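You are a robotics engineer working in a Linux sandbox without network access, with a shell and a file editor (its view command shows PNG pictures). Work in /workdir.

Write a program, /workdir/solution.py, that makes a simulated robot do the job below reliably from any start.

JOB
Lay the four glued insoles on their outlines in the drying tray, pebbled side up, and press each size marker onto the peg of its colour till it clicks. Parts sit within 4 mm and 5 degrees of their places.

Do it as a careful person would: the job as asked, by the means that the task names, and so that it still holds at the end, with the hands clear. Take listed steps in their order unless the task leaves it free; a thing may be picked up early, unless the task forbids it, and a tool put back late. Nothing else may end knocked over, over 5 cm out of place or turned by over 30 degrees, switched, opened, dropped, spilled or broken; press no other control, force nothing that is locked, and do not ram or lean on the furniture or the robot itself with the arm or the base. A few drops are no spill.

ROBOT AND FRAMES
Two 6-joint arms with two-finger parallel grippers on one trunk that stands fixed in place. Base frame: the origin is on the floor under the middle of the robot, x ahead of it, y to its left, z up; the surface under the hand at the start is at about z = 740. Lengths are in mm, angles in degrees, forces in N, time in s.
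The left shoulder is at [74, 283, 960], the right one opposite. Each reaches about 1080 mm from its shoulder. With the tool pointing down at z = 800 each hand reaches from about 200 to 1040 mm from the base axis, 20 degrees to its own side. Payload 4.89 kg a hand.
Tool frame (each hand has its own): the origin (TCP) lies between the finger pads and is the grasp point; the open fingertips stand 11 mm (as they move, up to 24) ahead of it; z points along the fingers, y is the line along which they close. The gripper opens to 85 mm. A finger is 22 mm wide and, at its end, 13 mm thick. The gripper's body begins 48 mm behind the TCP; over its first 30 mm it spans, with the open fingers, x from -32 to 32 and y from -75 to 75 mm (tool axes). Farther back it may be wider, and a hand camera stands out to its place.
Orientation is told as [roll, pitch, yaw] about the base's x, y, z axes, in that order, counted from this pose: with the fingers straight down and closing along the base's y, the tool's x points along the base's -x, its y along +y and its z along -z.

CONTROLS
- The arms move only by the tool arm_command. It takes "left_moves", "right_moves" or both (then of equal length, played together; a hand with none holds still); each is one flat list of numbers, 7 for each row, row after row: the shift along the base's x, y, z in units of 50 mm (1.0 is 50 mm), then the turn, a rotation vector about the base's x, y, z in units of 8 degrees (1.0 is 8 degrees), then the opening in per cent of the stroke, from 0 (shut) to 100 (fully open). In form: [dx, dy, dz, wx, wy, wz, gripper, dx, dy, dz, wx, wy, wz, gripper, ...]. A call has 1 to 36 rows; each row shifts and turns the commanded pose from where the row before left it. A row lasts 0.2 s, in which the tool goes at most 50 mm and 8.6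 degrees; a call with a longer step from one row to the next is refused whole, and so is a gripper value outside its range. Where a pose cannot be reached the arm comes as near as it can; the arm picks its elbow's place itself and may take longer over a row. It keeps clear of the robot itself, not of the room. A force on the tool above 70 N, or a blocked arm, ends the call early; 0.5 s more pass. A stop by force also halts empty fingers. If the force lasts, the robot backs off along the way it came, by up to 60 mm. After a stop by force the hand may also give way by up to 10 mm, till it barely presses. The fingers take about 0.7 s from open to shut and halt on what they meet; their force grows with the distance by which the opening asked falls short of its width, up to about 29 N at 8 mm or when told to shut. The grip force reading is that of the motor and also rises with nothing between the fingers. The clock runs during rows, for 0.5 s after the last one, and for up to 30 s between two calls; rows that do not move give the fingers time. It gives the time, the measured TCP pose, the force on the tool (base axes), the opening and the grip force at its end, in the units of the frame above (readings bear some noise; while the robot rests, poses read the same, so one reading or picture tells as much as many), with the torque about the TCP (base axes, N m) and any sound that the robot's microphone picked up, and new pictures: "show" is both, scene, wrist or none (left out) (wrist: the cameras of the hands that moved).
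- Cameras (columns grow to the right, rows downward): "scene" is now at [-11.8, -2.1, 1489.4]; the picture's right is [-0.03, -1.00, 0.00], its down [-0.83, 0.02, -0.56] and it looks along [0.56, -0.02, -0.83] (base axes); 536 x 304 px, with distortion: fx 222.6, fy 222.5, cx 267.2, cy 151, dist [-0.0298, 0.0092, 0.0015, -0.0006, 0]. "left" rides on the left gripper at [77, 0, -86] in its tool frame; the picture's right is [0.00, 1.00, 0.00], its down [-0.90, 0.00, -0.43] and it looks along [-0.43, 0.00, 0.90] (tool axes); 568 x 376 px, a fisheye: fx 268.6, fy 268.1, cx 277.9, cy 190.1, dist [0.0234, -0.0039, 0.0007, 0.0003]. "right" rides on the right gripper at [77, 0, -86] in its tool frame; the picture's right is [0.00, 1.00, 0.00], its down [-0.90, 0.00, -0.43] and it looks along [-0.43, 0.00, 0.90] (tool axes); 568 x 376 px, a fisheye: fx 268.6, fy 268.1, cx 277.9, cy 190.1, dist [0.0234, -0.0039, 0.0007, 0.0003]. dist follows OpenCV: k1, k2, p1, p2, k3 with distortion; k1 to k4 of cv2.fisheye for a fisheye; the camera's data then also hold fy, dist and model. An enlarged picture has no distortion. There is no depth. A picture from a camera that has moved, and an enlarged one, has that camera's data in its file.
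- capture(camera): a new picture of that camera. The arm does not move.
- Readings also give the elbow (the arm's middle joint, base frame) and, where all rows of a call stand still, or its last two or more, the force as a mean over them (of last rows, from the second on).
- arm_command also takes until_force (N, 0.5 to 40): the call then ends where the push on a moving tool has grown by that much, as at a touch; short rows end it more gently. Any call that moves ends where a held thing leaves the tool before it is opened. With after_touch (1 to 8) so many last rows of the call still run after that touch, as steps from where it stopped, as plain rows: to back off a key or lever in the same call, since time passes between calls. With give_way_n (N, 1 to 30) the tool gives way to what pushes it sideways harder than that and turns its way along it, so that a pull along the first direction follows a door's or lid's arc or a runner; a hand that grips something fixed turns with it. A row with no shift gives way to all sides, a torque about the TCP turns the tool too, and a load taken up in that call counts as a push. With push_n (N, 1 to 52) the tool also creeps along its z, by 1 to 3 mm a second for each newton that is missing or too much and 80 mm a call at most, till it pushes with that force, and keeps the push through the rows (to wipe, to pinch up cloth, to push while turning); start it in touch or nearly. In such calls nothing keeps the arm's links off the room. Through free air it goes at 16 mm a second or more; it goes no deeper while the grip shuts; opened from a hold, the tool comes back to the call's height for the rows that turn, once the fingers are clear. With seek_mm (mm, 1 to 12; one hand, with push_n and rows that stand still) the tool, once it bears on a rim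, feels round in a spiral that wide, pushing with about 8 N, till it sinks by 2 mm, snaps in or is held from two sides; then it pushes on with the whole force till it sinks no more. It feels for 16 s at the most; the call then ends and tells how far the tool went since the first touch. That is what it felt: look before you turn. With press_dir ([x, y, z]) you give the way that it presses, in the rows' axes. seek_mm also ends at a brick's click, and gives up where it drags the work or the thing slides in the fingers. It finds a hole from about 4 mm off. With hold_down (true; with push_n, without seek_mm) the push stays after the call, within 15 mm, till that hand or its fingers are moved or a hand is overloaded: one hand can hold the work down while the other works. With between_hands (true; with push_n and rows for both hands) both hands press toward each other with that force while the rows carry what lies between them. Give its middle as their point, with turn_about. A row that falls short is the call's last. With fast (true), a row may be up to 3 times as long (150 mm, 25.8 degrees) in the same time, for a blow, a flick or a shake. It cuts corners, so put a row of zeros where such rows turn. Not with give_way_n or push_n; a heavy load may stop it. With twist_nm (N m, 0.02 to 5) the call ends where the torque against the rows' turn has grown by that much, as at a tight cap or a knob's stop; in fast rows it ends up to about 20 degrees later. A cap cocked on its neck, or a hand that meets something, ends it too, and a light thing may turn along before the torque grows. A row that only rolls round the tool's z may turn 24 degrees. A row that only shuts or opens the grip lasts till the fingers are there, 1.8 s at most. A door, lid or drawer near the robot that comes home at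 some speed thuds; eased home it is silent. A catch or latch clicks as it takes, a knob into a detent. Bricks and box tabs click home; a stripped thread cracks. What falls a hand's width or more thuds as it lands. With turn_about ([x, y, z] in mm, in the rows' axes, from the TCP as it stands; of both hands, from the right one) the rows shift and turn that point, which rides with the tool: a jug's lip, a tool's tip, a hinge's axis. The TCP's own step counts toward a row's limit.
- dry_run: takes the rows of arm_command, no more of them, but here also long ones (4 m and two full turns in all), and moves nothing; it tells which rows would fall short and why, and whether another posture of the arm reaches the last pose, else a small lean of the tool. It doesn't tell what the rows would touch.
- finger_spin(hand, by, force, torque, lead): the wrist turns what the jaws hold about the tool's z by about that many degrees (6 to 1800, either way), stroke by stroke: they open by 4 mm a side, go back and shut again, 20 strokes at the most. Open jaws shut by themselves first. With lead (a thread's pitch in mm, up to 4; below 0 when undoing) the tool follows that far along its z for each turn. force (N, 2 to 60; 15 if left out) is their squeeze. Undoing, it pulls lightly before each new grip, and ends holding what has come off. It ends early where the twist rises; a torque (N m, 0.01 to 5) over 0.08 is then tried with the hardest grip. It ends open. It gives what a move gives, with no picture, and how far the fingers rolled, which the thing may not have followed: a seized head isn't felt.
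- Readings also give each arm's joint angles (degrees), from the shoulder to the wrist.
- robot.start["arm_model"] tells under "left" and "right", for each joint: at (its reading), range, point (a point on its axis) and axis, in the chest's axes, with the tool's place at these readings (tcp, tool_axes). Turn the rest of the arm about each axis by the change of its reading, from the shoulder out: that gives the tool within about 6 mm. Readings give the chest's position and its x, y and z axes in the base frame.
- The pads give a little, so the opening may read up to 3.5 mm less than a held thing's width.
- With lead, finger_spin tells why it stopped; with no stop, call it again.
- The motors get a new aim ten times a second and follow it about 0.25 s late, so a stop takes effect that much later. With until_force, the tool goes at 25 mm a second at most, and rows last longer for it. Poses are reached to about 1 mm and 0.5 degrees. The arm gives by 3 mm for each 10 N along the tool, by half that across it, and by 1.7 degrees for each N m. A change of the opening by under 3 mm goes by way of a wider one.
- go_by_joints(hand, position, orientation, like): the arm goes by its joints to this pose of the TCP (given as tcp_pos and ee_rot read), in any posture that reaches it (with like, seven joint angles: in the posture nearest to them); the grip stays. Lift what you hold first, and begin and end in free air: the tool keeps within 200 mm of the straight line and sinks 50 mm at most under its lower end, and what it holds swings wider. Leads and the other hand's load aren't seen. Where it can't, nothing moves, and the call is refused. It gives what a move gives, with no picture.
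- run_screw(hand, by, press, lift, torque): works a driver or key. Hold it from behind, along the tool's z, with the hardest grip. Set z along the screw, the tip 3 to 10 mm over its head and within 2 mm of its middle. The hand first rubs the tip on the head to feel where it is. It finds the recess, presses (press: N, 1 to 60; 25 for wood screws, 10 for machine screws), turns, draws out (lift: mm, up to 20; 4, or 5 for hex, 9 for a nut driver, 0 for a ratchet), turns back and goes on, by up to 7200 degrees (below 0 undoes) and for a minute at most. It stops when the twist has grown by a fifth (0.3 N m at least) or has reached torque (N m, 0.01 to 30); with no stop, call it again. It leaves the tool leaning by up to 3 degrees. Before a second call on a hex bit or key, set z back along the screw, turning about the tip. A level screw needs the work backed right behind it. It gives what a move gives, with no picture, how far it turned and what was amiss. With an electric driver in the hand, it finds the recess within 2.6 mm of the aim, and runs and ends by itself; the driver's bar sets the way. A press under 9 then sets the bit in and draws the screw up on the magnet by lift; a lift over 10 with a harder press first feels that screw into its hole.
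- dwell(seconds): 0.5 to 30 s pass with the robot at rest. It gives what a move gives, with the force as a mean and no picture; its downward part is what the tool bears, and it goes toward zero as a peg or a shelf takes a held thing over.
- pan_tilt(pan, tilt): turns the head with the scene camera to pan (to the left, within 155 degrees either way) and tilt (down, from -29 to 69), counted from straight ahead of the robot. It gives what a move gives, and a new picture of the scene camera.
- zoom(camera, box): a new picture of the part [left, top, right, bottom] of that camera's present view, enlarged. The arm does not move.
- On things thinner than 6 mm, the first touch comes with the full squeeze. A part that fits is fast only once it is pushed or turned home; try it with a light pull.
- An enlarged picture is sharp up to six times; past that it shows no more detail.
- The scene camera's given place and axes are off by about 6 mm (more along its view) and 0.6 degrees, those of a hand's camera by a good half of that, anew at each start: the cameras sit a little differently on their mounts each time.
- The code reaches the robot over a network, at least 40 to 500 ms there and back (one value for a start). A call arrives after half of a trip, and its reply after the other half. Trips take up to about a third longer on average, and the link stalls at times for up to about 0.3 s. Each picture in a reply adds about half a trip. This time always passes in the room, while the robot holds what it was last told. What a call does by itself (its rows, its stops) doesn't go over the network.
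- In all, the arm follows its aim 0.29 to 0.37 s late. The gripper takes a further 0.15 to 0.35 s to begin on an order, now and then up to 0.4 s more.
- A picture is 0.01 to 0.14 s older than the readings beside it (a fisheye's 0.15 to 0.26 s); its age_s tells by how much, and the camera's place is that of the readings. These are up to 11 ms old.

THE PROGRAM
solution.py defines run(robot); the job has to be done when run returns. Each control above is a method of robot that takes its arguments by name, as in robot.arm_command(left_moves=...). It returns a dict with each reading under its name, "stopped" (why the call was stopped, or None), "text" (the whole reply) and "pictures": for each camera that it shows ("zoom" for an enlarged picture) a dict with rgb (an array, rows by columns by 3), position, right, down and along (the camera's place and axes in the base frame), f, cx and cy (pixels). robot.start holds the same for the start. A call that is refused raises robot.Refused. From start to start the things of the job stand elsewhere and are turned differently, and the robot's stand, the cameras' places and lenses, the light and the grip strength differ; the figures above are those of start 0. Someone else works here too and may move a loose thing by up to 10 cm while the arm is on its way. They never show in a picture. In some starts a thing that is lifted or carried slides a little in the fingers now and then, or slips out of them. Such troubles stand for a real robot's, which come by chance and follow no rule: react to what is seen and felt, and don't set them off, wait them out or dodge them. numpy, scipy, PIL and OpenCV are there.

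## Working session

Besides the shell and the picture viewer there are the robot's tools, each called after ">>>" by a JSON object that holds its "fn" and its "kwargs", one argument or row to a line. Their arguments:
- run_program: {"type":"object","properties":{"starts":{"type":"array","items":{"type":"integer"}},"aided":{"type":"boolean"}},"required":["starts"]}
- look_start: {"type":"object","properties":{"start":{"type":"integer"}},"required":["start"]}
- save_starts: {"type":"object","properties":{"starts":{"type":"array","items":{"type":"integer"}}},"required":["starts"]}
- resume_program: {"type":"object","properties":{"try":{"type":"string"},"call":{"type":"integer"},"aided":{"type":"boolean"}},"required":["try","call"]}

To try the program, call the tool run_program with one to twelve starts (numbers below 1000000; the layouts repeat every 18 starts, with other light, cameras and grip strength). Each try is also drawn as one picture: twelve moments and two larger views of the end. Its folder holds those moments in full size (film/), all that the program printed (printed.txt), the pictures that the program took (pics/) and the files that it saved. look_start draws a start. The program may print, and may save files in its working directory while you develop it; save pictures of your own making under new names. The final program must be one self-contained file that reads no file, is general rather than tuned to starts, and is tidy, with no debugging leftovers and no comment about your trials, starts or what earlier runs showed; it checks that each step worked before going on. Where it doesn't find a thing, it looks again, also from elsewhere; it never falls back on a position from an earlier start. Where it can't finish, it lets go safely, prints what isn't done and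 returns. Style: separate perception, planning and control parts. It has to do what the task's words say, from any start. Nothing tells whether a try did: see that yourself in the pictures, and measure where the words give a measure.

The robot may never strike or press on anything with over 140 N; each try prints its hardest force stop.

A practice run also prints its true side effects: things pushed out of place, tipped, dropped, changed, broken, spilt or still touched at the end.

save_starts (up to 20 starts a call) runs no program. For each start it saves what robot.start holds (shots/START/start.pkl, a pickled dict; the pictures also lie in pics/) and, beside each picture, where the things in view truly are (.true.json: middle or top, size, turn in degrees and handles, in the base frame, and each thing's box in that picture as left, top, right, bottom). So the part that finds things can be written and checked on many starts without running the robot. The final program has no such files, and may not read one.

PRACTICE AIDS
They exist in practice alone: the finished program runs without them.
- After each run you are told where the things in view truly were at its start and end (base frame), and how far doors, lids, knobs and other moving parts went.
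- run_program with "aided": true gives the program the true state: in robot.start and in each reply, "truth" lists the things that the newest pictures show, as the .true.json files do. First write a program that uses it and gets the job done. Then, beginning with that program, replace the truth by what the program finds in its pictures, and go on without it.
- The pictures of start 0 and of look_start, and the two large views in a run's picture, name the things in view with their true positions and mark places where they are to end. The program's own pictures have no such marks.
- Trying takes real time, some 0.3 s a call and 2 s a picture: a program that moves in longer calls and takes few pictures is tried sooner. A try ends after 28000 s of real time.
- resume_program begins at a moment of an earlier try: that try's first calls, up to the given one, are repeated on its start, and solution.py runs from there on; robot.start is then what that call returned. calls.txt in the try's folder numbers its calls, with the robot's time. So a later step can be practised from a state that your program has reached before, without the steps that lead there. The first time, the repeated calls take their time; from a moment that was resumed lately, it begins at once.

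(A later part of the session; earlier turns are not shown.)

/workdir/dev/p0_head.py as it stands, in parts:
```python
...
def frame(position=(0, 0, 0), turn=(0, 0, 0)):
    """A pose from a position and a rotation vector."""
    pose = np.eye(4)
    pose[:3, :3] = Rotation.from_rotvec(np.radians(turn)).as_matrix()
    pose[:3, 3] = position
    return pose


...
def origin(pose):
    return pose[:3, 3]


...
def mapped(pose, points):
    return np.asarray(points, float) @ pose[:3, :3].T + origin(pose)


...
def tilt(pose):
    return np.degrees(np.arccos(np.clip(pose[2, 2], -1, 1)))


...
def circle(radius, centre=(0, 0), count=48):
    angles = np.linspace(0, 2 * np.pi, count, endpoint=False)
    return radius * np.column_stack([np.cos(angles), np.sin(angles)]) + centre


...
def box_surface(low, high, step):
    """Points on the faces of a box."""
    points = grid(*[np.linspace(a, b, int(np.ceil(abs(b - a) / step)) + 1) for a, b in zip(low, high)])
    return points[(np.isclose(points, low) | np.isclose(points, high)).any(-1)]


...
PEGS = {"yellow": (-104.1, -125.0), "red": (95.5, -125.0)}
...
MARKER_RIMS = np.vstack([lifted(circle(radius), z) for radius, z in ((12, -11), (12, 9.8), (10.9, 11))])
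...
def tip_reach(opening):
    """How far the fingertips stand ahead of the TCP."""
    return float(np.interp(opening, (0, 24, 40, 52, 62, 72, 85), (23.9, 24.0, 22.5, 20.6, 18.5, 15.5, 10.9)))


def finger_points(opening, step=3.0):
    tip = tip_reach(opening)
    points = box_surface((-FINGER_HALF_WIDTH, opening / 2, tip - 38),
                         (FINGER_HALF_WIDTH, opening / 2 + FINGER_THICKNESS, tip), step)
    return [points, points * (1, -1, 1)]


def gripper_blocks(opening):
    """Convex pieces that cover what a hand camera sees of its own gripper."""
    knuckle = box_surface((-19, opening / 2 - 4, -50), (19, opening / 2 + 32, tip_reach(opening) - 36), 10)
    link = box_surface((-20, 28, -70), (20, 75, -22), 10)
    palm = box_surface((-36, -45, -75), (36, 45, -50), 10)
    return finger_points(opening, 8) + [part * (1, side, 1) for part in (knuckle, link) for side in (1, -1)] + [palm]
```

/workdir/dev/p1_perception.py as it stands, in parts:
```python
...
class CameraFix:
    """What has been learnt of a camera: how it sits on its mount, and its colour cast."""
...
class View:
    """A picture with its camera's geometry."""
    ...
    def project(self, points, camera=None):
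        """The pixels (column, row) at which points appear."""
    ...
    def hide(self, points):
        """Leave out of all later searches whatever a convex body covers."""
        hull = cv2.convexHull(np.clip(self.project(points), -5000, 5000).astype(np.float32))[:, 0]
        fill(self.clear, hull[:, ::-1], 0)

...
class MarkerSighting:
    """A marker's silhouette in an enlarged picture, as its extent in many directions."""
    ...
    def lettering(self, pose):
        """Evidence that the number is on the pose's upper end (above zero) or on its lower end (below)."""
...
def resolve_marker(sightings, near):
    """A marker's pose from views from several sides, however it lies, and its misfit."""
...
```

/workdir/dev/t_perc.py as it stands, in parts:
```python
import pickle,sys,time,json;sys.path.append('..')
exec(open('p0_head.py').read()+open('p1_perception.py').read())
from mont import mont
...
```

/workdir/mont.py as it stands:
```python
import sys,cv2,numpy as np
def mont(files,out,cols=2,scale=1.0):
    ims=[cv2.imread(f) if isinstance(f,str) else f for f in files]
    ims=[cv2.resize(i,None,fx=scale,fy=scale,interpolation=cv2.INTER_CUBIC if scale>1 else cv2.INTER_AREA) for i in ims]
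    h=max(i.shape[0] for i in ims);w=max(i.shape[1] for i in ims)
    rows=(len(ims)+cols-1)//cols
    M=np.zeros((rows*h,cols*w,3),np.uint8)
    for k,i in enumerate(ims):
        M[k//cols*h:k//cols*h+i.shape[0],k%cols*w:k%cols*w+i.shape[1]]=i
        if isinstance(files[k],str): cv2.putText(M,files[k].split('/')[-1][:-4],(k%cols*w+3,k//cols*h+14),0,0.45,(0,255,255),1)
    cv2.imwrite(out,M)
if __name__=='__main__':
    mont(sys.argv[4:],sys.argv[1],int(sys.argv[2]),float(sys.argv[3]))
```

View /workdir/start0/pics/000_scene.png

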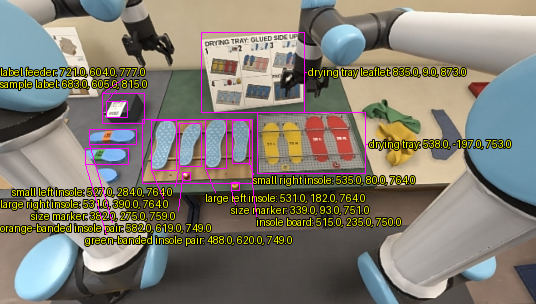

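```bash
cd /workdir; cat shots/0/pics/*scene*.true.json | head -c 5000; echo; ls runs/005_start0 runs/005_start0/* | head -50; python3 -c "
import pickle
s=pickle.load(open('shots/0/start.pkl','rb'))
print(s.keys()); print(s['arm_model']); print({k:v for k,v in s['pictures']['scene'].items() if k!='rgb'}); print({k:v for k,v in s['pictures']['left'].items() if k!='rgb'})
"
```

```text
{"time_s": 0.0, "things": [{"name": "drying tray", "centre": [538.0, -197.0, 753.0], "size": [410.0, 290.0, 27.0], "yaw": -89.0, "tilt": 0, "foot_top_z": [740.0, 767.0], "box": [257, 112, 365, 173]}, {"name": "small left insole", "centre": [527.0, 284.0, 764.0], "size": [71.0, 210.0, 9.0], "yaw": -92.0, "tilt": 0, "foot_top_z": [760.0, 769.0], "box": [179, 123, 201, 166]}, {"name": "small right insole", "centre": [535.0, 80.0, 764.0], "size": [71.0, 210.0, 9.0], "yaw": -91.0, "tilt": 0, "foot_top_z": [760.0, 769.0], "box": [232, 120, 249, 163]}, {"name": "large left insole", "centre": [531.0, 182.0, 764.0], "size": [82.0, 242.0, 9.0], "yaw": -88.0, "tilt": 0, "foot_top_z": [760.0, 769.0], "box": [205, 119, 226, 168]}, {"name": "large right insole", "centre": [531.0, 390.0, 764.0], "size": [82.0, 242.0, 9.0], "yaw": -89.0, "tilt": 0, "foot_top_z": [760.0, 769.0], "box": [151, 120, 176, 170]}, {"name": "size marker", "centre": [339.0, 93.0, 751.0], "size": [24.0, 24.0, 22.0], "yaw": -127.0, "tilt": 0, "foot_top_z": [740.0, 762.0], "box": [231, 182, 239, 190]}, {"name": "size marker", "centre": [382.0, 275.0, 759.0], "size": [24.0, 24.0, 22.0], "yaw": 70.0, "tilt": 0, "foot_top_z": [748.0, 770.0], "box": [182, 172, 190, 180]}, {"name": "sample label", "centre": [683.0, 605.0, 815.0], "size": [60.0, 90.0, 0.0], "yaw": -90.0, "tilt": 0, "foot_top_z": [814.0, 816.0], "box": [106, 101, 127, 117]},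 {"name": "insole board", "centre": [515.0, 235.0, 750.0], "size": [410.0, 290.0, 20.0], "yaw": -90.0, "tilt": 0, "foot_top_z": [740.0, 760.0], "box": [142, 119, 252, 183]}, {"name": "label feeder", "centre": [721.0, 604.0, 777.0], "size": [120.0, 118.0, 75.0], "yaw": -90.0, "tilt": 0, "foot_top_z": [740.0, 815.0], "box": [102, 93, 144, 123]}, {"name": "drying tray leaflet", "centre": [835.0, 9.0, 873.0], "size": [420.0, 193.0, 265.0], "yaw": -83.0, "tilt": 0, "foot_top_z": [740.0, 1005.0], "box": [201, 32, 304, 112]}, {"name": "orange-banded insole pair", "centre": [582.0, 619.0, 749.0], "size": [65.0, 191.0, 18.0], "yaw": -178.0, "tilt": 0, "foot_top_z": [740.0, 758.0], "box": [89, 129, 136, 144]}, {"name": "green-banded insole pair", "centre": [488.0, 620.0, 749.0], "size": [61.0, 179.0, 18.0], "yaw": 178.0, "tilt": 0, "foot_top_z": [740.0, 758.0], "box": [85, 148, 128, 164]}]}
runs/005_start0/calls.txt
runs/005_start0/film.png
runs/005_start0/printed.txt
runs/005_start0/shots.pkl
runs/005_start0/solution.py

runs/005_start0:
calls.txt
film
film.png
pics
printed.txt
shots.pkl
solution.py

runs/005_start0/film:
00_0s.png
01_6s.png
02_12s.png
03_23s.png
04_29s.png
05_36s.png
06_42s.png
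07_48s.png
08_56s.png
09_70s.png
10_75s.png
11_80s.png

runs/005_start0/pics:
000_left.json
000_left.png
000_right.json
000_right.png
000_scene.json
000_scene.png
029_right.json
029_right.png
033_right.json
033_right.png
035_right.json
035_right.png
038_right.json
038_right.png
040_right.json
040_right.png
041_zoom.json
041_zoom.png
046_right.json
046_right.png
dict_keys(['stopped', 'text', 't', 'left_tcp_pos', 'left_ee_rot', 'left_wrist_force', 'left_wrist_torque', 'left_opening', 'left_grip_force', 'left_joint angles', 'left_elbow', 'right_tcp_pos', 'right_ee_rot', 'right_wrist_force', 'right_wrist_torque', 'right_opening', 'right_grip_force', 'right_joint angles', 'right_elbow', 'chest position', 'chest axes', 'head pan, tilt', 'pictures', 'arm_model'])
{'left': {'at': [-5.66, 17.28, 0.0, 86.07, 103.36, 89.98, -5.67], 'range': [[-170.0, 170.0], [-95.0, 112.0], [0.0, 0.0], [2.0, 164.0], [-66.0, 273.0], [-170.0, 170.0], [-175.0, 175.0]], 'point': [[60.0, 420.0, 0.0], [73.6, 282.7, 0.0], [73.6, 282.7, 0.0], [186.3, 425.5, 405.8], [565.8, 463.1, 315.3], [578.4, 336.8, 315.3], [677.9, 346.6, 215.3]], 'axis': [[0.0, 0.0, -1.0], [-0.0987, 0.9951, 0.0], [0.0, 0.0, 0.0], [-0.0987, 0.9951, 0.0], [0.0987, -0.9951, 0.0], [0.9951, 0.0987, 0.0001], [-0.0002, 0.0003, 1.0]], 'slides': [False, False, False, False, False, False, False], 'tcp': [677.9, 346.6, 73.3], 'tool_axes': [[-1.0, 0.0, -0.0002], [0.0, 1.0, -0.0003], [0.0002, -0.0003, -1.0]]}, 'right': {'at': [15.86, 9.92, 0.0, 101.17, 111.09, 90.0, 15.86], 'range': [[-170.0, 170.0], [-95.0, 112.0], [0.0, 0.0], [2.0, 164.0], [-66.0, 273.0], [-170.0, 170.0], [-175.0, 175.0]], 'point': [[60.0, -420.0, 0.0], [22.3, -287.3, 0.0], [22.3, -287.3, 0.0], [128.5, -393.3, 418.6], [480.3, -293.3, 277.6], [445.6, -171.1, 277.6], [541.8, -143.8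, 177.6]], 'axis': [[0.0, 0.0, 1.0], [-0.2733, 0.9619, 0.0], [0.0, 0.0, 0.0], [-0.2733, 0.9619, 0.0], [0.2733, -0.9619, 0.0], [-0.9619, -0.2733, -0.0001], [0.0001, 0.0001, -1.0]], 'slides': [False, False, False, False, False, False, False], 'tcp': [541.8, -143.8, 35.6], 'tool_axes': [[-1.0, -0.0001, -0.0001], [-0.0001, 1.0, 0.0001], [0.0001, 0.0001, -1.0]]}}
{'position': array([ -11.8,   -2.1, 1489.4]), 'right': array([-0.0284, -0.9996,  0.    ]), 'down': array([-0.8295,  0.0235, -0.558 ]), 'along': array([ 0.5578, -0.0158, -0.8298]), 'f': 222.6, 'cx': 267.2, 'cy': 151.0, 'fy': 222.5, 'dist': array([-0.0298,  0.0092,  0.0015, -0.0006,  0.    ]), 'model': 'radial', 'age_s': 0.047}
{'position': array([ 601.1,  346.6, 1118.7]), 'right': array([ 7.e-04,  1.e+00, -4.e-04]), 'down': array([ 9.031e-01, -5.000e-04,  4.295e-01]), 'along': array([ 4.295e-01, -7.000e-04, -9.031e-01]), 'f': 268.6, 'cx': 277.9, 'cy': 190.1, 'fy': 268.1, 'dist': array([ 0.0234, -0.0039,  0.0007,  0.0003]), 'model': 'fisheye', 'age_s': 0.184}
```

```bash
cd /workdir; python3 -c "
import json,glob,pickle
for s in range(18):
    t=json.load(open(glob.glob(f'shots/{s}/pics/*scene*.true.json')[0]))['things']
    st=pickle.load(open(f'shots/{s}/start.pkl','rb'))
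    g=lambda n:[ (x['centre'],x['yaw'],x['tilt']) for x in t if x['name']==n]
    f=lambda L:' '.join('(%d,%d,%d|%d,%d)'%(*c,y,ti) for c,y,ti in L)
    print(s,'tray',f(g('drying tray')),'board',f(g('insole board')),'leaf',f(g('drying tray leaflet')),'mk',f(g('size marker')))
    print('   ins',f(g('small right insole')),f(g('large left insole')),f(g('small left insole')),f(g('large right insole')),'L',st['left_tcp_pos'],'R',st['right_tcp_pos'], st['left_ee_rot'], st['head pan, tilt'])
"; cat runs/005_start0/solution.py | sed -n 55,140p; cat runs/005_start0/printed.txt | cut -c1-220
```

```text
0 tray (538,-197,753|-89,0) board (515,235,750|-90,0) leaf (835,9,873|-83,0) mk (339,93,751|-127,0) (382,275,759|70,0)
   ins (535,80,764|-91,0) (531,182,764|-88,0) (527,284,764|-92,0) (531,390,764|-89,0) L [677.9, 346.5, 1033.4] R [542.0, -144.0, 995.6] [0.0, 0.0, 0.0] [-1.6, 56.1]
1 tray (574,-305,753|-90,0) board (565,135,750|-90,0) leaf  mk (408,-69,755|-167,24) (402,146,752|-91,88)
   ins (585,-20,764|-91,0) (581,82,764|-88,0) (577,184,764|-92,0) (581,290,764|-89,0) L [686.9, 314.3, 1050.6] R [544.3, -253.2, 1065.9] [0.0, 0.0, 0.0] [-6.2, 53.7]
2 tray (587,-344,753|-90,0) board (565,85,750|-90,0) leaf (868,-117,873|-94,0) mk (404,1,751|95,0) (421,261,759|107,0)
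   ins (585,-70,764|-91,0) (581,32,764|-88,0) (577,134,764|-92,0) (581,240,764|-89,0) L [624.0, 164.4, 1063.8] R [709.8, -319.6, 991.9] [0.0, 0.0, 0.0] [-12.3, 52.0]
3 tray (469,-348,753|-90,0) board (465,85,750|-90,0) leaf (768,-89,873|-90,0) mk (308,-28,755|138,23) (328,244,759|-117,0)
   ins (485,-70,764|-91,0) (481,32,764|-88,0) (477,134,764|-92,0) (481,240,764|-89,0) L [549.2, 113.1, 1009.0] R [587.8, -353.0, 1013.0] [0.0, 0.0, 0.1] [-16.1, 56.9]
4 tray (412,-258,753|-90,0) board (415,185,750|-90,0) leaf (755,-79,873|-94,0) mk (237,139,751|-90,0) (272,35,759|127,0)
   ins (435,30,764|-91,0) (431,132,764|-88,0) (427,234,764|-92,0) (431,340,764|-89,0) L [592.4, 152.7, 1032.0] R [666.5, -373.2, 1051.3] [0.0, 0.0, 0.0] [-9.9, 61.5]
5 tray (542,-251,753|-88,0) board (565,185,750|-90,0) leaf (867,-26,873|-90,0) mk (389,72,751|23,0) (392,254,751|-140,0)
   ins (585,30,764|-91,0) (581,132,764|-88,0) (577,234,764|-92,0) (581,340,764|-89,0) L [696.8, 385.2, 1043.8] R [608.5, -271.1, 1017.1] [0.0, 0.0, 0.0] [-2.9, 54.9]
6 tray (592,-257,753|-90,0) board (565,185,750|-90,0) leaf (909,-48,873|-82,0) mk (392,103,751|154,0) (402,6,751|38,0)
   ins (585,30,764|-91,0) (581,132,764|-88,0) (577,234,764|-92,0) (581,340,764|-89,0) L [667.6, 277.9, 982.1] R [658.5, -272.4, 984.6] [0.0, 0.0, 0.0] [-0.8, 53.2]
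7 tray (500,-253,753|-88,0) board (520,185,750|-89,0) leaf (858,-74,873|-84,0) mk (344,79,751|-93,0) (409,19,759|-166,0)
   ins (543,30,764|-90,0) (537,132,764|-87,0) (531,234,764|-91,0) (533,340,764|-88,0) L [528.6, 186.3, 1049.6] R [652.0, -274.5, 1019.5] [0.0, 0.0, 0.0] [-2.7, 56.3]
8 tray (516,-320,753|-94,0) board (544,120,750|-90,0) leaf (849,-115,873|-102,0) mk (415,200,759|154,0) (380,246,752|92,90)
   ins (565,-36,764|-91,0) (560,67,764|-88,0) (556,169,764|-92,0) (560,275,764|-89,0) L [714.5, 235.5, 988.7] R [593.0, -323.6, 1020.6] [0.0, 0.0, 0.0] [-7.0, 54.9]
9 tray (617,-346,753|-90,0) board (615,85,750|-90,0) leaf (921,-148,873|-91,0) mk (445,264,751|-114,0) (486,130,759|-38,0)
   ins (635,-70,764|-91,0) (631,32,764|-88,0) (627,134,764|-92,0) (631,240,764|-89,0) L [540.1, 149.7, 991.1] R [596.4, -297.1, 983.1] [0.0, 0.0, 0.0] [-11.9, 51.5]
10 tray (515,-355,753|-90,0) board (535,83,750|-88,0) leaf (871,-156,873|-87,0) mk (344,-10,751|-130,0) (391,257,759|70,0)
   ins (559,-72,764|-89,0) (553,31,764|-87,0) (546,133,764|-90,0) (547,238,764|-87,0) L [724.7, 294.2, 981.9] R [640.3, -448.8, 1012.4] [0.0, 0.0, 0.0] [-12.8, 55.5]
11 tray (515,-205,753|-90,0) board (515,235,750|-90,0) leaf (822,1,873|-77,0) mk (355,376,752|-89,90) (342,223,751|-118,0)
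   ins (535,80,764|-91,0) (531,182,764|-89,0) (527,284,764|-92,0) (531,390,764|-89,0) L [592.2, 305.5, 1075.4] R [545.9, -127.1, 977.3] [0.0, 0.0, 0.0] [3.3, 56.2]
12 tray (595,-246,753|-90,0) board (565,185,750|-90,0) leaf (907,-24,873|-97,0) mk (401,144,751|134,0) (428,38,759|-167,0)
   ins (585,30,764|-91,0) (581,132,764|-88,0) (577,234,764|-92,0) (581,340,764|-89,0) L [556.0, 258.4, 1011.3] R [582.3, -227.7, 1065.8] [0.0, 0.0, 0.0] [0.1, 52.7]
13 tray (565,-255,753|-90,0) board (565,185,750|-90,0) leaf (879,-44,873|-98,0) mk (438,38,759|-168,0) (393,117,751|59,0)
   ins (585,30,764|-91,0) (581,132,764|-88,0) (577,234,764|-92,0) (581,340,764|-89,0) L [508.1, 237.6, 1048.9] R [643.0, -228.2, 995.6] [0.0, 0.0, 0.0] [-4.0, 54.6]
14 tray (531,-457,753|93,0) board (515,35,750|-90,0) leaf (832,-219,873|-94,0) mk (419,-196,751|15,0) (357,133,755|45,25)
   ins (535,-120,764|-91,0) (531,-18,764|-89,0) (527,84,764|-92,0) (531,190,764|-89,0) L [646.3, 27.4, 1010.4] R [553.0, -415.7, 1018.1] [0.0, 0.0, 0.0] [-13.4, 55.9]
15 tray (574,-347,753|90,0) board (580,100,750|-89,0) leaf (911,-114,873|-94,0) mk (455,-79,759|-146,0) (408,252,751|27,0)
   ins (602,-55,764|-90,0) (596,47,764|-88,0) (591,149,764|-91,0) (594,255,764|-88,0) L [535.7, 165.4, 979.4] R [600.6, -315.4, 1044.9] [0.0, 0.0, 0.0] [-12.1, 54.4]
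16 tray (436,-352,753|-87,0) board (415,85,750|-90,0) leaf (771,-161,873|-90,0) mk (241,-73,751|-157,0) (260,123,755|90,27)
   ins (435,-70,764|-91,0) (431,32,764|-88,0) (427,134,764|-92,0) (431,240,764|-89,0) L [612.8, 181.7, 977.2] R [518.5, -293.1, 1069.2] [0.0, 0.0, 0.0] [-14.0, 59.6]
17 tray (454,-252,753|-87,0) board (465,185,750|-90,0) leaf (800,-36,873|-96,0) mk (297,148,751|142,0) (289,206,751|39,0)
   ins (485,30,764|-91,0) (481,132,764|-88,0) (477,234,764|-92,0) (481,340,764|-89,0) L [577.8, 277.3, 1040.7] R [512.8, -226.5, 1084.9] [0.0, 0.0, 0.0] [-5.8, 58.2]
def settle(R,p,a):
    R.go(p,a)
    for i in range(2):
        e=np.array(p)-R.p
        if np.linalg.norm(e)<.5:break
        R.go(R.c+e,a)
def run(robot):
    R=H(robot,'right')
    R.go([720,-330,900],(0,0))
    for g in (0,24,52,62,72,85):
        R.go([720,-330,775],(0,0),g=g/.85,still=4)
        r=R.go([720,-330,745],(0,0),step=4,until_force=3,still=0)
        r=robot.dwell(seconds=.6);print('  touch',g,r['right_tcp_pos'],r['right_mean force'])
    R.go([720,-330,850],(0,0))
    g=l2w((4.4,-27),(535,80),-91)
    R.go([*g,850],(-5.5,0),g=70/.85)
    R.shot('pre')
    settle(R,[*g,800],(-5.5,0))
    R.shot('pre')
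    R.go(R.c-(0,0,22),step=8)
    R.shot('pre')
    print(R.grip(0,1)['text'][:700])
    R.shot('held')
    R.go(R.c+(0,0,30),step=8)
    R.shot('held');robot.zoom(camera='scene',box=[200,100,280,180])
    print(thing(R.r,'small right insole'), R.r['text'][:600])
    t=l2w((-58.7+4.4,-2.8-27),(538.5,-197.3),-89.2)
    settle(R,[*t,808],(-5.5+1.8,0))
    R.shot('held');print(thing(robot.capture(camera='right'),'small right insole'))
    R.go(R.c-(0,0,20),step=8)
    R.shot('held')
    r=R.go(R.c-(0,0,22),step=3,until_force=3,still=0);print(r['text'])
    R.shot('held')
    R.grip(64,1)
    R.shot('rel')
    R.go(R.c+(0,0,100),step=15)
    R.shot('rel')
    save()
right go [ 720 -330  900] [0. 0. 0.] -> [ 720.6 -328.7  898.6] [0.0, 0.0, 0.0] F [-0.1, 0.3, 0.7] open 85.5 0.1 q [-3.7, 29.6, 0.0, 89.2, 118.7, 90.0, -3.7]
right go [ 720 -330  775] [0. 0. 0.] -> [ 718.9 -329.3  773.5] [0.0, 0.1, 0.0] F [-0.1, 1.1, 0.3] open 0.0 23.5 q [-3.8, 39.4, 0.0, 94.6, 134.0, 90.0, -3.8]
STOPPED stopped in row 5 (right hand): the force on the tool changed by as much as was asked; the commanded pose now lies on the row's line, as far along as the tool got
right go [ 720 -330  745] [0. 0. 0.] -> [ 719.2 -329.3  763.8] [0.0, 0.1, 0.0] F [0.2, 0.4, 1.4] open 0.0 23.0 q [-3.8, 40.4, 0.0, 94.7, 135.0, 90.0, -3.8]
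  touch 0 [719.1, -329.3, 763.8] [-0.05, -0.07, 0.06]
right go [ 720 -330  775] [0. 0. 0.] -> [ 720.1 -330.3  775.2] [0.0, 0.1, 0.0] F [0.0, -0.6, -0.4] open 23.9 0.1 q [-3.9, 39.4, 0.0, 94.4, 133.6, 90.0, -3.9]
STOPPED stopped in row 5 (right hand): the force on the tool changed by as much as was asked; the commanded pose now lies on the row's line, as far along as the tool got
right go [ 720 -330  745] [0. 0. 0.] -> [ 720.5 -330.3  764.1] [0.0, 0.1, 0.0] F [-0.9, 0.0, 1.3] open 23.9 0.5 q [-3.9, 40.5, 0.0, 94.5, 134.9, 90.0, -3.9]
  touch 24 [720.5, -330.3, 764.1] [-0.25, -0.07, 0.2]
right go [ 720 -330  775] [0. 0. 0.] -> [ 720.6 -330.4  775. ] [0.0, 0.1, 0.0] F [-0.2, -0.8, -0.6] open 52.0 0.0 q [-3.9, 39.5, 0.0, 94.3, 133.7, 90.0, -3.9]
STOPPED stopped in row 6 (right hand): the force on the tool changed by as much as was asked; the commanded pose now lies on the row's line, as far along as the tool got
right go [ 720 -330  745] [0. 0. 0.] -> [ 720.2 -330.4  760.6] [0.0, 0.1, 0.0] F [0.1, -0.4, 1.4] open 52.0 0.1 q [-3.9, 40.8, 0.0, 94.6, 135.3, 90.0, -3.9]
  touch 52 [720.1, -330.5, 760.6] [0.11, 0.17, 0.16]
right go [ 720 -330  775] [0. 0. 0.] -> [ 720.6 -329.2  775.8] [0.0, 0.1, 0.0] F [0.9, 0.6, -0.4] open 61.8 0.1 q [-3.8, 39.4, 0.0, 94.3, 133.6, 90.0, -3.8]
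STOPPED stopped in row 7 (right hand): the force on the tool changed by as much as was asked; the commanded pose now lies on the row's line, as far along as the tool got
right go [ 720 -330  745] [0. 0. 0.] -> [ 719.4 -330.   758.5] [0.0, 0.1, 0.0] F [0.4, 1.0, 1.2] open 61.8 0.1 q [-3.9, 40.9, 0.0, 94.8, 135.6, 90.0, -3.9]
  touch 62 [719.3, -330.0, 758.5] [0.04, 0.26, 0.71]
right go [ 720 -330  775] [0. 0. 0.] -> [ 720.3 -330.1  775.4] [0.0, 0.1, 0.0] F [-0.1, -0.5, 0.2] open 71.9 0.0 q [-3.9, 39.4, 0.0, 94.3, 133.6, 90.0, -3.9]
STOPPED stopped in row 7 (right hand): the force on the tool changed by as much as was asked; the commanded pose now lies on the row's line, as far along as the tool got
right go [ 720 -330  745] [0. 0. 0.] -> [ 720.4 -330.6  755.5] [0.0, 0.1, 0.0] F [0.2, -0.8, 0.9] open 71.9 0.6 q [-3.9, 41.3, 0.0, 94.7, 135.9, 90.0, -3.9]
  touch 72 [720.3, -330.6, 755.5] [-0.2, -0.16, 0.51]
right go [ 720 -330  775] [0. 0. 0.] -> [ 719.9 -330.2  775.8] [0.0, 0.1, 0.0] F [0.2, 0.3, -0.3] open 84.9 0.0 q [-3.8, 39.3, 0.0, 94.4, 133.6, 90.0, -3.9]
STOPPED stopped in row 8 (right hand): the force on the tool changed by as much as was asked; the commanded pose now lies on the row's line, as far along as the tool got
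right go [ 720 -330  745] [0. 0. 0.] -> [ 720.  -330.   750.9] [0.0, 0.1, 0.0] F [0.9, 0.7, 0.4] open 84.9 0.0 q [-3.8, 41.7, 0.0, 94.8, 136.4, 90.0, -3.9]
  touch 85 [720.0, -330.0, 750.9] [0.06, -0.01, 0.42]
right go [ 720 -330  850] [0. 0. 0.] -> [ 720.7 -330.3  850.4] [0.0, 0.0, 0.0] F [0.5, 0.7, -0.2] open 84.9 0.0 q [-3.9, 33.0, 0.0, 91.8, 124.8, 90.0, -3.9]
right go [507.9  76.1 850. ] [-5.5  0.   0. ] -> [507.4  76.2 848.2] [-0.1, 0.0, -5.4] F [-0.5, -0.1, 0.5] open 70.0 0.0 q [36.4, 33.4, 0.0, 91.6, 124.8, 90.1, 41.8]
right go [507.9  76.1 800. ] [-5.5  0.   0. ] -> [508.6  76.  798.8] [-0.1, 0.0, -5.3] F [-0.5, 0.4, 0.6] open 70.0 0.0 q [36.3, 37.5, 0.0, 93.3, 130.7, 90.1, 41.7]
right go [507.3  76.1 801.2] [-5.5  0.   0. ] -> [507.8  75.8 800.2] [-0.1, 0.0, -5.3] F [1.3, 0.3, 0.3] open 70.0 0.1 q [36.4, 37.3, 0.0, 93.4, 130.6, 90.1, 41.7]
right go [507.3  76.1 779.2] [-5.5  0.   0. ] -> [506.5  76.7 778.4] [-0.1, 0.0, -5.3] F [-0.1, 0.6, -0.6] open 70.0 0.1 q [36.5, 39.3, 0.0, 93.9, 133.1, 90.1, 41.8]
grip 0 -> 51.3 28.9 [1.0, -0.9, -0.9] None
t: 56.0
left_tcp_pos: [677.9, 346.5, 1033.4]
left_ee_rot: [0.0, 0.0, 0.0]
left_wrist_force: [0.0, -1.0, -0.4]
left_mean force: [-0.02, 0.07, 0.13]
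left_wrist_torque: [-0.01, -0.02, -0.02]
left_opening: 85.2
left_grip_force: 0.0
left_joint angles: [-5.7, 17.3, 0.0, 86.1, 103.4, 90.0, -5.7]
left_elbow: [185.1, 427.2, 1363.5]
right_tcp_pos: [506.6, 76.7, 778.6]
right_ee_rot: [-0.1, 0.0, -5.4]
right_wrist_force: [1.0, -0.9, -0.9]
right_mean force: [-0.06, -0.06, -0.1]
right_wrist_torque: [-0.01, -0.01, -0.01]
right_opening: 51.3
right_grip_force: 28.9
right_joint angles: [36.5, 39.3, 0.0, 93.9, 133.1, 90.1, 41.8]
right_elbow: [271.3, -254.7, 1288.4]
right joints allow a turn about the tool's z o
right go [507.3  76.1 809.2] [-5.5  0.   0. ] -> [506.6  75.6 809. ] [-0.1, 0.0, -5.4] F [-0.4, -0.8, 0.4] open 51.3 28.8 q [36.4, 36.5, 0.0, 93.3, 129.6, 90.1, 41.8]
[{'name': 'small right insole', 'centre': [535.0, 79.0, 795.0], 'size': [71.0, 210.0, 9.0], 'yaw': -91.0, 'tilt': 0, 'foot_top_z': [790.0, 799.0]}] t: 58.9
left_tcp_pos: [677.9, 346.4, 1033.4]
left_ee_rot: [0.0, 0.0, 0.0]
left_wrist_force: [0.4, 0.4, -0.4]
left_wrist_torque: [-0.01, 0.02, -0.02]
left_opening: 85.2
left_grip_force: 0.1
left_joint angles: [-5.7, 17.3, 0.0, 86.1, 103.4, 90.0, -5.7]
left_elbow: [185.1, 427.2, 1363.5]
right_tcp_pos: [506.6, 75.6, 809.0]
right_ee_rot: [-0.1, 0.0, -5.4]
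right_wrist_force: [-0.4, -0.8, 0.4]
right_wrist_torque: [-0.01, 0.0, -0.04]
right_opening: 51.3
right_grip_force: 28.8
right_joint angles: [36.4, 36.5, 0.0, 93.3, 129.6, 90.1, 41.8]
right_elbow: [257.9, -264.4, 1301.5]
right joints allow a turn 
right go [ 507.9 -143.4  808. ] [-3.7  0.   0. ] -> [ 508.7 -143.8  809.5] [0.0, 0.2, -3.6] F [0.3, 0.1, 0.9] open 51.3 28.8 q [16.9, 22.1, 0.0, 118.2, 140.1, 89.9, 20.5]
right go [ 507.2 -143.   806.5] [-3.7  0.   0. ] -> [ 507.5 -143.6  807.5] [0.0, 0.2, -3.6] F [0.2, 0.1, -0.6] open 51.3 29.2 q [16.9, 22.3, 0.0, 118.4, 140.5, 89.9, 20.5]
right go [ 507.6 -142.9  807. ] [-3.7  0.   0. ] -> [ 507.5 -143.6  807.6] [0.0, 0.2, -3.6] F [0.5, 0.4, -0.1] open 51.3 28.7 q [16.9, 22.3, 0.0, 118.4, 140.5, 89.9, 20.5]
[{'name': 'small right insole', 'centre': [536.0, -140.0, 793.0], 'size': [71.0, 210.0, 9.0], 'yaw': -90.0, 'tilt': 0, 'foot_top_z': [788.0, 798.0]}]
right go [ 507.6 -142.9  787. ] [-3.7  0.   0. ] -> [ 507.7 -143.6  787.3] [0.0, 0.2, -3.6] F [0.8, 0.1, -0.1] open 51.3 28.0 q [16.9, 24.7, 0.0, 119.0, 143.6, 89.9, 20.5]
STOPPED stopped in row 6 (right hand): the force on the tool changed by as much as was asked; the commanded pose now lies on the row's line, as far along as the tool got
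right go [ 507.6 -142.9  765. ] [-3.7  0.   0. ] -> [ 507.6 -142.8  775.9] [0.0, 0.2, -3.6] F [0.1, -0.6, 0.4] open 51.3 28.7 q [17.0, 26.2, 0.0, 119.3, 145.3, 89.9, 20.6]
t: 72.6
left_tcp_pos: [678.0, 346.4, 1033.4]
left_ee_rot: [0.0, 0.0, 0.0]
left_wrist_force: [0.5, 0.2, -0.9]
left_wrist_torque: [0.03, -0.01, -0.01]
left_opening: 85.2
left_grip_force: 0.1
left_joint angles: [-5.7, 17.3, 0.0, 86.1, 103.4, 90.0, -5.7]
left_elbow: [185.1, 427.2, 1363.5]
right_tcp_pos: [507.6, -142.8, 775.9]
right_ee_rot: [0.0, 0.2, -3.6]
right_wrist_force: [0.1, -0.6, 0.4]
right_wrist_torque: [0.03, 0.01, 0.03]
right_opening: 51.3
right_grip_force: 28.7
right_joint angles: [17.0, 26.2, 0.0, 119.3, 145.3, 89.9, 20.6]
right_elbow: [235.3, -360.3, 1340.5]
right joints allow a turn about the tool's z of: [150.0, -190.0]
chest position: [0.1, -0.0, 960.2]
chest axes: [[1.0, 0.0, 0.0], [0.0, 1.0, 0.0], [0.0, 0.0, 1.0]]
head pan, tilt: [-1.6, 56.1]
stopped in row 6 (right hand): the force on the tool changed by as much as was asked; the commanded pose now lies on the row's line, as far along as the tool got
grip 64 -> 64.9 0.1 [-0.9, 0.2, -0.4] None
right go [ 507.6 -142.8  875.9] [-3.7  0.   0. ] -> [ 507.8 -142.3  875.3] [0.0, 0.2, -3.6] F [0.4, 0.8, -0.1] open 64.9 0.1 q [17.0, 15.1, 0.0, 115.1, 130.0, 89.9, 20.6]
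```

View /workdir/runs/005_start0/film.png

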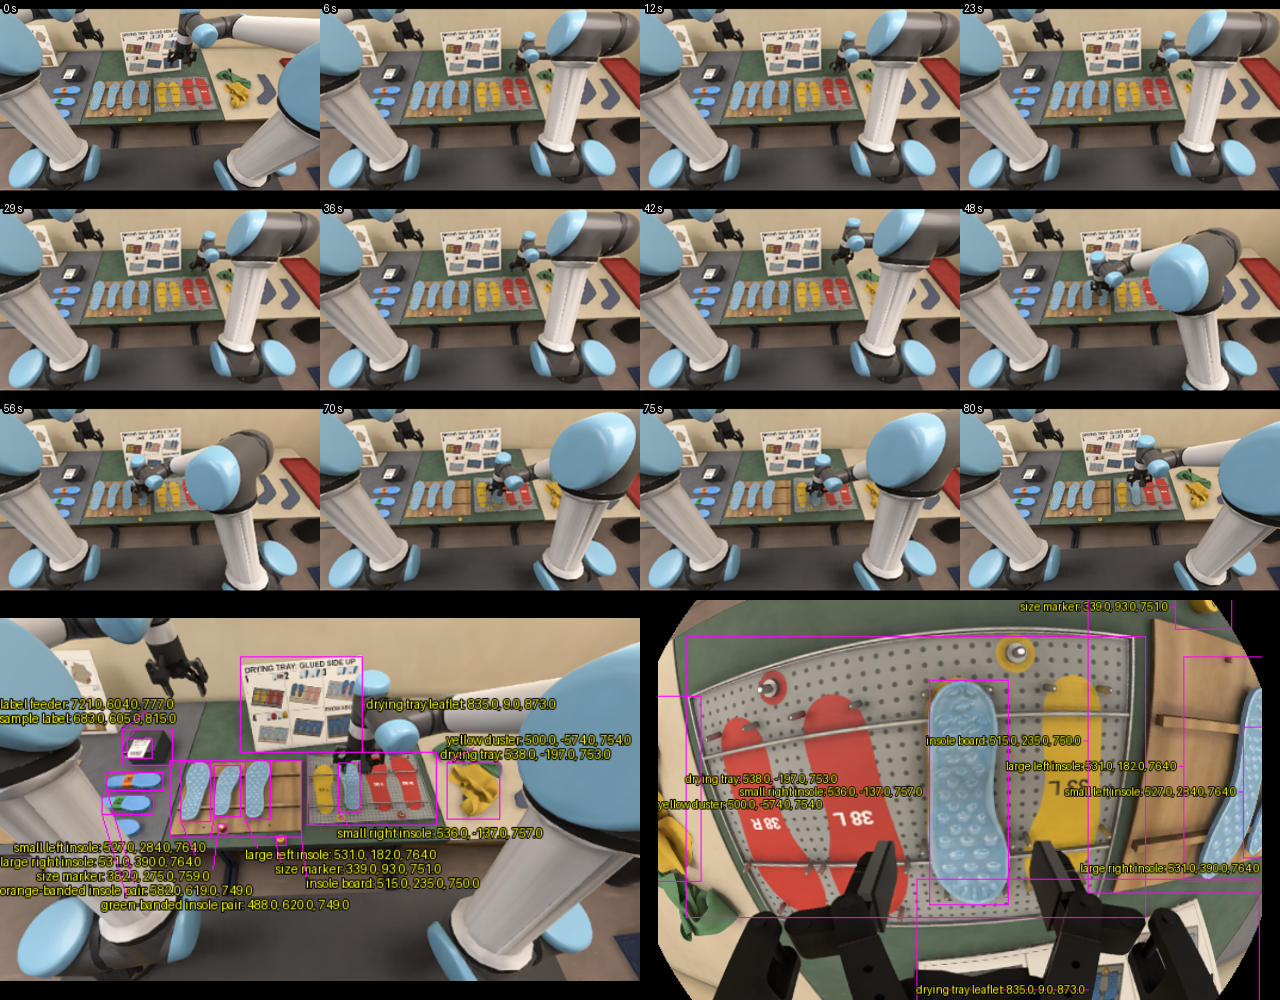

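```bash
cd /workdir/dev; python3 - <<'E'
import re
s=open('p0_head.py').read()
a=s.index('def gripper_blocks')
s=s[:a]+'''def gripper_blocks(opening):
    """Convex pieces that cover what a hand camera sees of its own gripper."""
    knuckle = box_surface((-15, opening / 2 - 2, -45), (15, opening / 2 + 30, tip_reach(opening) - 36), 10)
    link = box_surface((-18, 30, -70), (18, 72, -34), 10)
    palm = box_surface((-32, -45, -75), (32, 45, -58), 10)
    return finger_points(opening, 8) + [part * (1, side, 1) for part in (knuckle, link) for side in (1, -1)] + [palm]
'''
open('p0_head.py','w').write(s)
E
cat > t_mask.py <<'E'
import pickle,sys,time,json;sys.path.append('..')
exec(open('p0_head.py').read()+open('p1_perception.py').read())
from mont import mont
S=pickle.load(open('../runs/004_start0/shots.pkl','rb'));S5=pickle.load(open('../runs/005_start0/shots.pkl','rb'));S6=pickle.load(open('../runs/006_start0/shots.pkl','rb'))
fix=CameraFix(*pickle.load(open('fix0.pkl','rb')))
def mk(s,fix):
    v=View(s['pic'],fix);T=frame(s['p']);T[:3,:3]=s['R']
    for b in gripper_blocks(s['opening']): v.hide(mapped(T,b))
    return v
ims=[]
for s in (S[0],S5[0],S5[4],S5[9],S6[0],S6[4]):
    v=mk(s,fix);im=np.uint8((v.rgb/255)**.6*255);c,_=cv2.findContours(v.clear,cv2.RETR_LIST,cv2.CHAIN_APPROX_NONE);im=np.ascontiguousarray(im[...,::-1]);cv2.drawContours(im,c,-1,(255,0,255),1);ims.append(im);print(s['opening'])
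mont(ims,'../pics/a.png',3)
E
python3 t_mask.py
```

```text
85.5
70.0
51.3
64.9
42.6
24.5
```

View /workdir/pics/a.png

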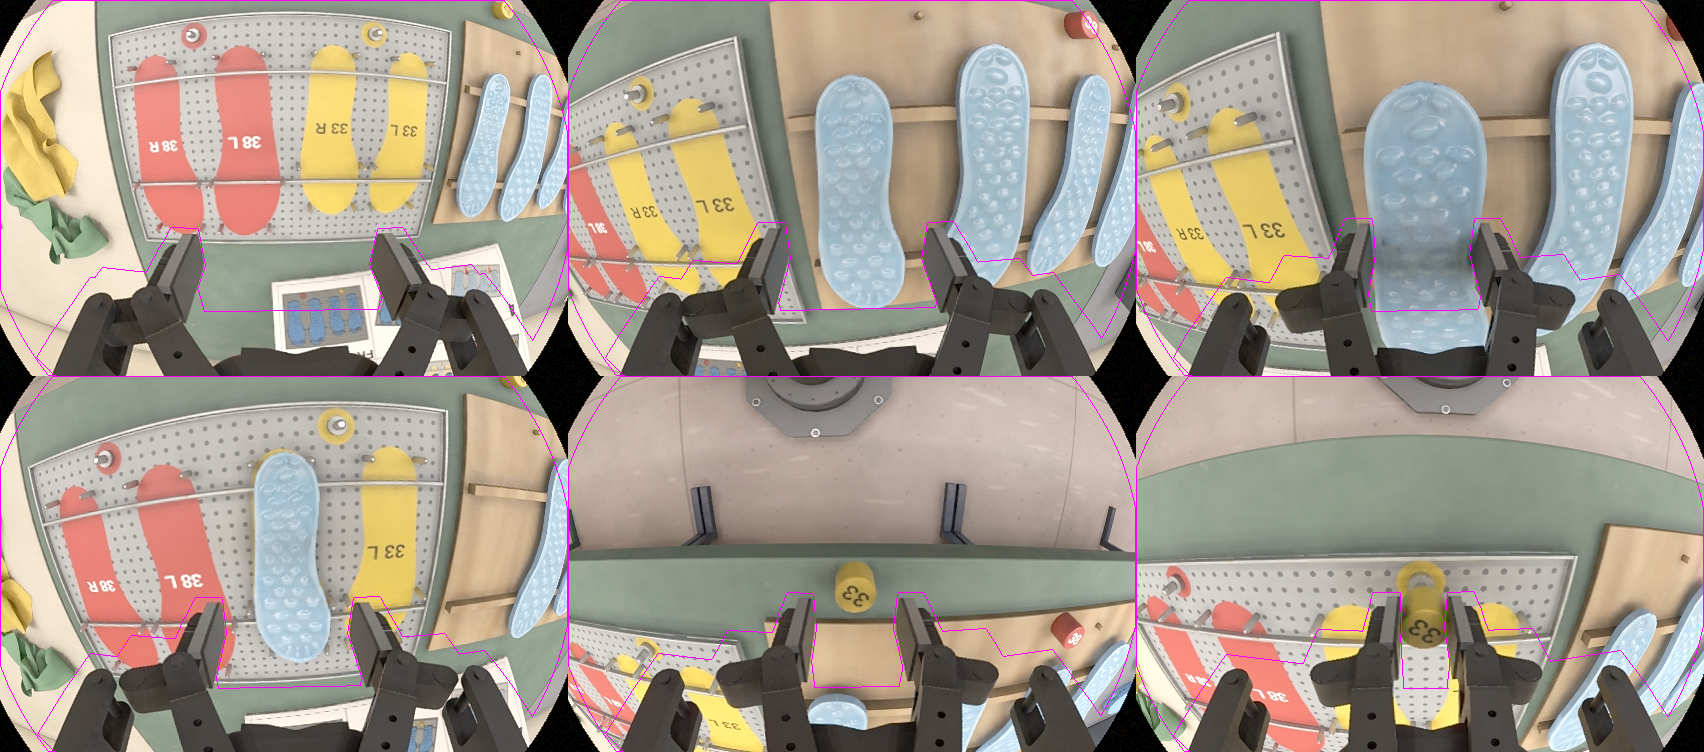

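```bash
cd /workdir/dev; python3 - <<'E'
s=open('p0_head.py').read()
a=s.index('def gripper_blocks')
s=s[:a]+'''def gripper_blocks(opening):
    """Convex pieces that cover what a hand camera sees of its own gripper."""
    knuckle = box_surface((-13, opening / 2 - 2, -50), (13, opening / 2 + 30, tip_reach(opening) - 39), 10)
    link = box_surface((-16, 34, -70), (16, 72, -36), 10)
    palm = box_surface((-30, -45, -75), (30, 45, -63), 10)
    return finger_points(opening, 8) + [part * (1, side, 1) for part in (knuckle, link) for side in (1, -1)] + [palm]
'''
open('p0_head.py','w').write(s)
E
python3 t_mask.py >/dev/null; cp ../pics/a.png ../pics/b.png
cat > t_mark.py <<'E'
import pickle,sys,time,json;sys.path.append('..')
exec(open('p0_head.py').read()+open('p1_perception.py').read())
from mont import mont
np.set_printoptions(precision=2,suppress=True,linewidth=200)
ims=[]
for st in (1,8):
    S=pickle.load(open(f'../runs/006_start{st}/shots.pkl','rb'))
    for k in range(0,len(S),3):
        G=S[k:k+3];near=G[0]['p']-(0,0,90)
        tr=[t for t in G[0]['truth'] if t['name']=='size marker'];print(tr)
        for col in PEGS:
            t=time.time()
            sg=[MarkerSighting(View(s['pic'],CameraFix()),col,near) for s in G]
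            if all(s.found for s in sg):
                p,e=resolve_marker(sg,near);print(col,origin(p),p[:3,2],tilt(p),e,[s.lettering(p) for s in sg],time.time()-t)
                for s in sg:
                    im=np.uint8(s.view.rgb[...,::-1]).copy();im[s.painted>0]//=2
                    for q in s.view.project(mapped(p,MARKER_RIMS)): cv2.circle(im,tuple(np.int32(q)),1,(255,255,0),-1)
                    ims.append(im)
mont(ims,'../pics/a.png',3,.6)
E
python3 t_mark.py
```

```text
[{'name': 'size marker', 'centre': [408.0, -69.0, 755.0], 'size': [24.0, 24.0, 22.0], 'yaw': -167.0, 'tilt': 24, 'foot_top_z': [739.0, 771.0]}, {'name': 'size marker', 'centre': [402.0, 146.0, 752.0], 'size': [24.0, 24.0, 22.0], 'yaw': -91.0, 'tilt': 88, 'foot_top_z': [735.0, 769.0]}]
yellow [408.22 -68.12 757.76] [-0.38  0.05  0.93] 22.318228966811198 0.6120489813149513 [np.float64(0.08478539979731309), np.float64(0.06953648023863811), np.float64(0.05125945795170407)] 1.3009567260742188
[{'name': 'size marker', 'centre': [408.0, -69.0, 755.0], 'size': [24.0, 24.0, 22.0], 'yaw': -167.0, 'tilt': 24, 'foot_top_z': [739.0, 771.0]}, {'name': 'size marker', 'centre': [402.0, 146.0, 752.0], 'size': [24.0, 24.0, 22.0], 'yaw': -91.0, 'tilt': 88, 'foot_top_z': [735.0, 769.0]}]
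red [402.28 146.85 755.35] [-1.   -0.01 -0.  ] 90.12180630012222 1.2823956794488074 [np.float64(0.02571573187560493), np.float64(0.0), np.float64(-0.022715132473371917)] 1.050602674484253
[{'name': 'size marker', 'centre': [415.0, 200.0, 759.0], 'size': [24.0, 24.0, 22.0], 'yaw': 154.0, 'tilt': 0, 'foot_top_z': [748.0, 770.0]}, {'name': 'size marker', 'centre': [380.0, 246.0, 752.0], 'size': [24.0, 24.0, 22.0], 'yaw': 92.0, 'tilt': 90, 'foot_top_z': [736.0, 768.0]}]
red [377.34 245.23 756.5 ] [ 0.02 -0.92 -0.4 ] 113.37564568762728 4.230917861914901 [np.float64(0.022033388202777934), np.float64(0.0), np.float64(-0.008089577365432891)] 1.3062608242034912
```

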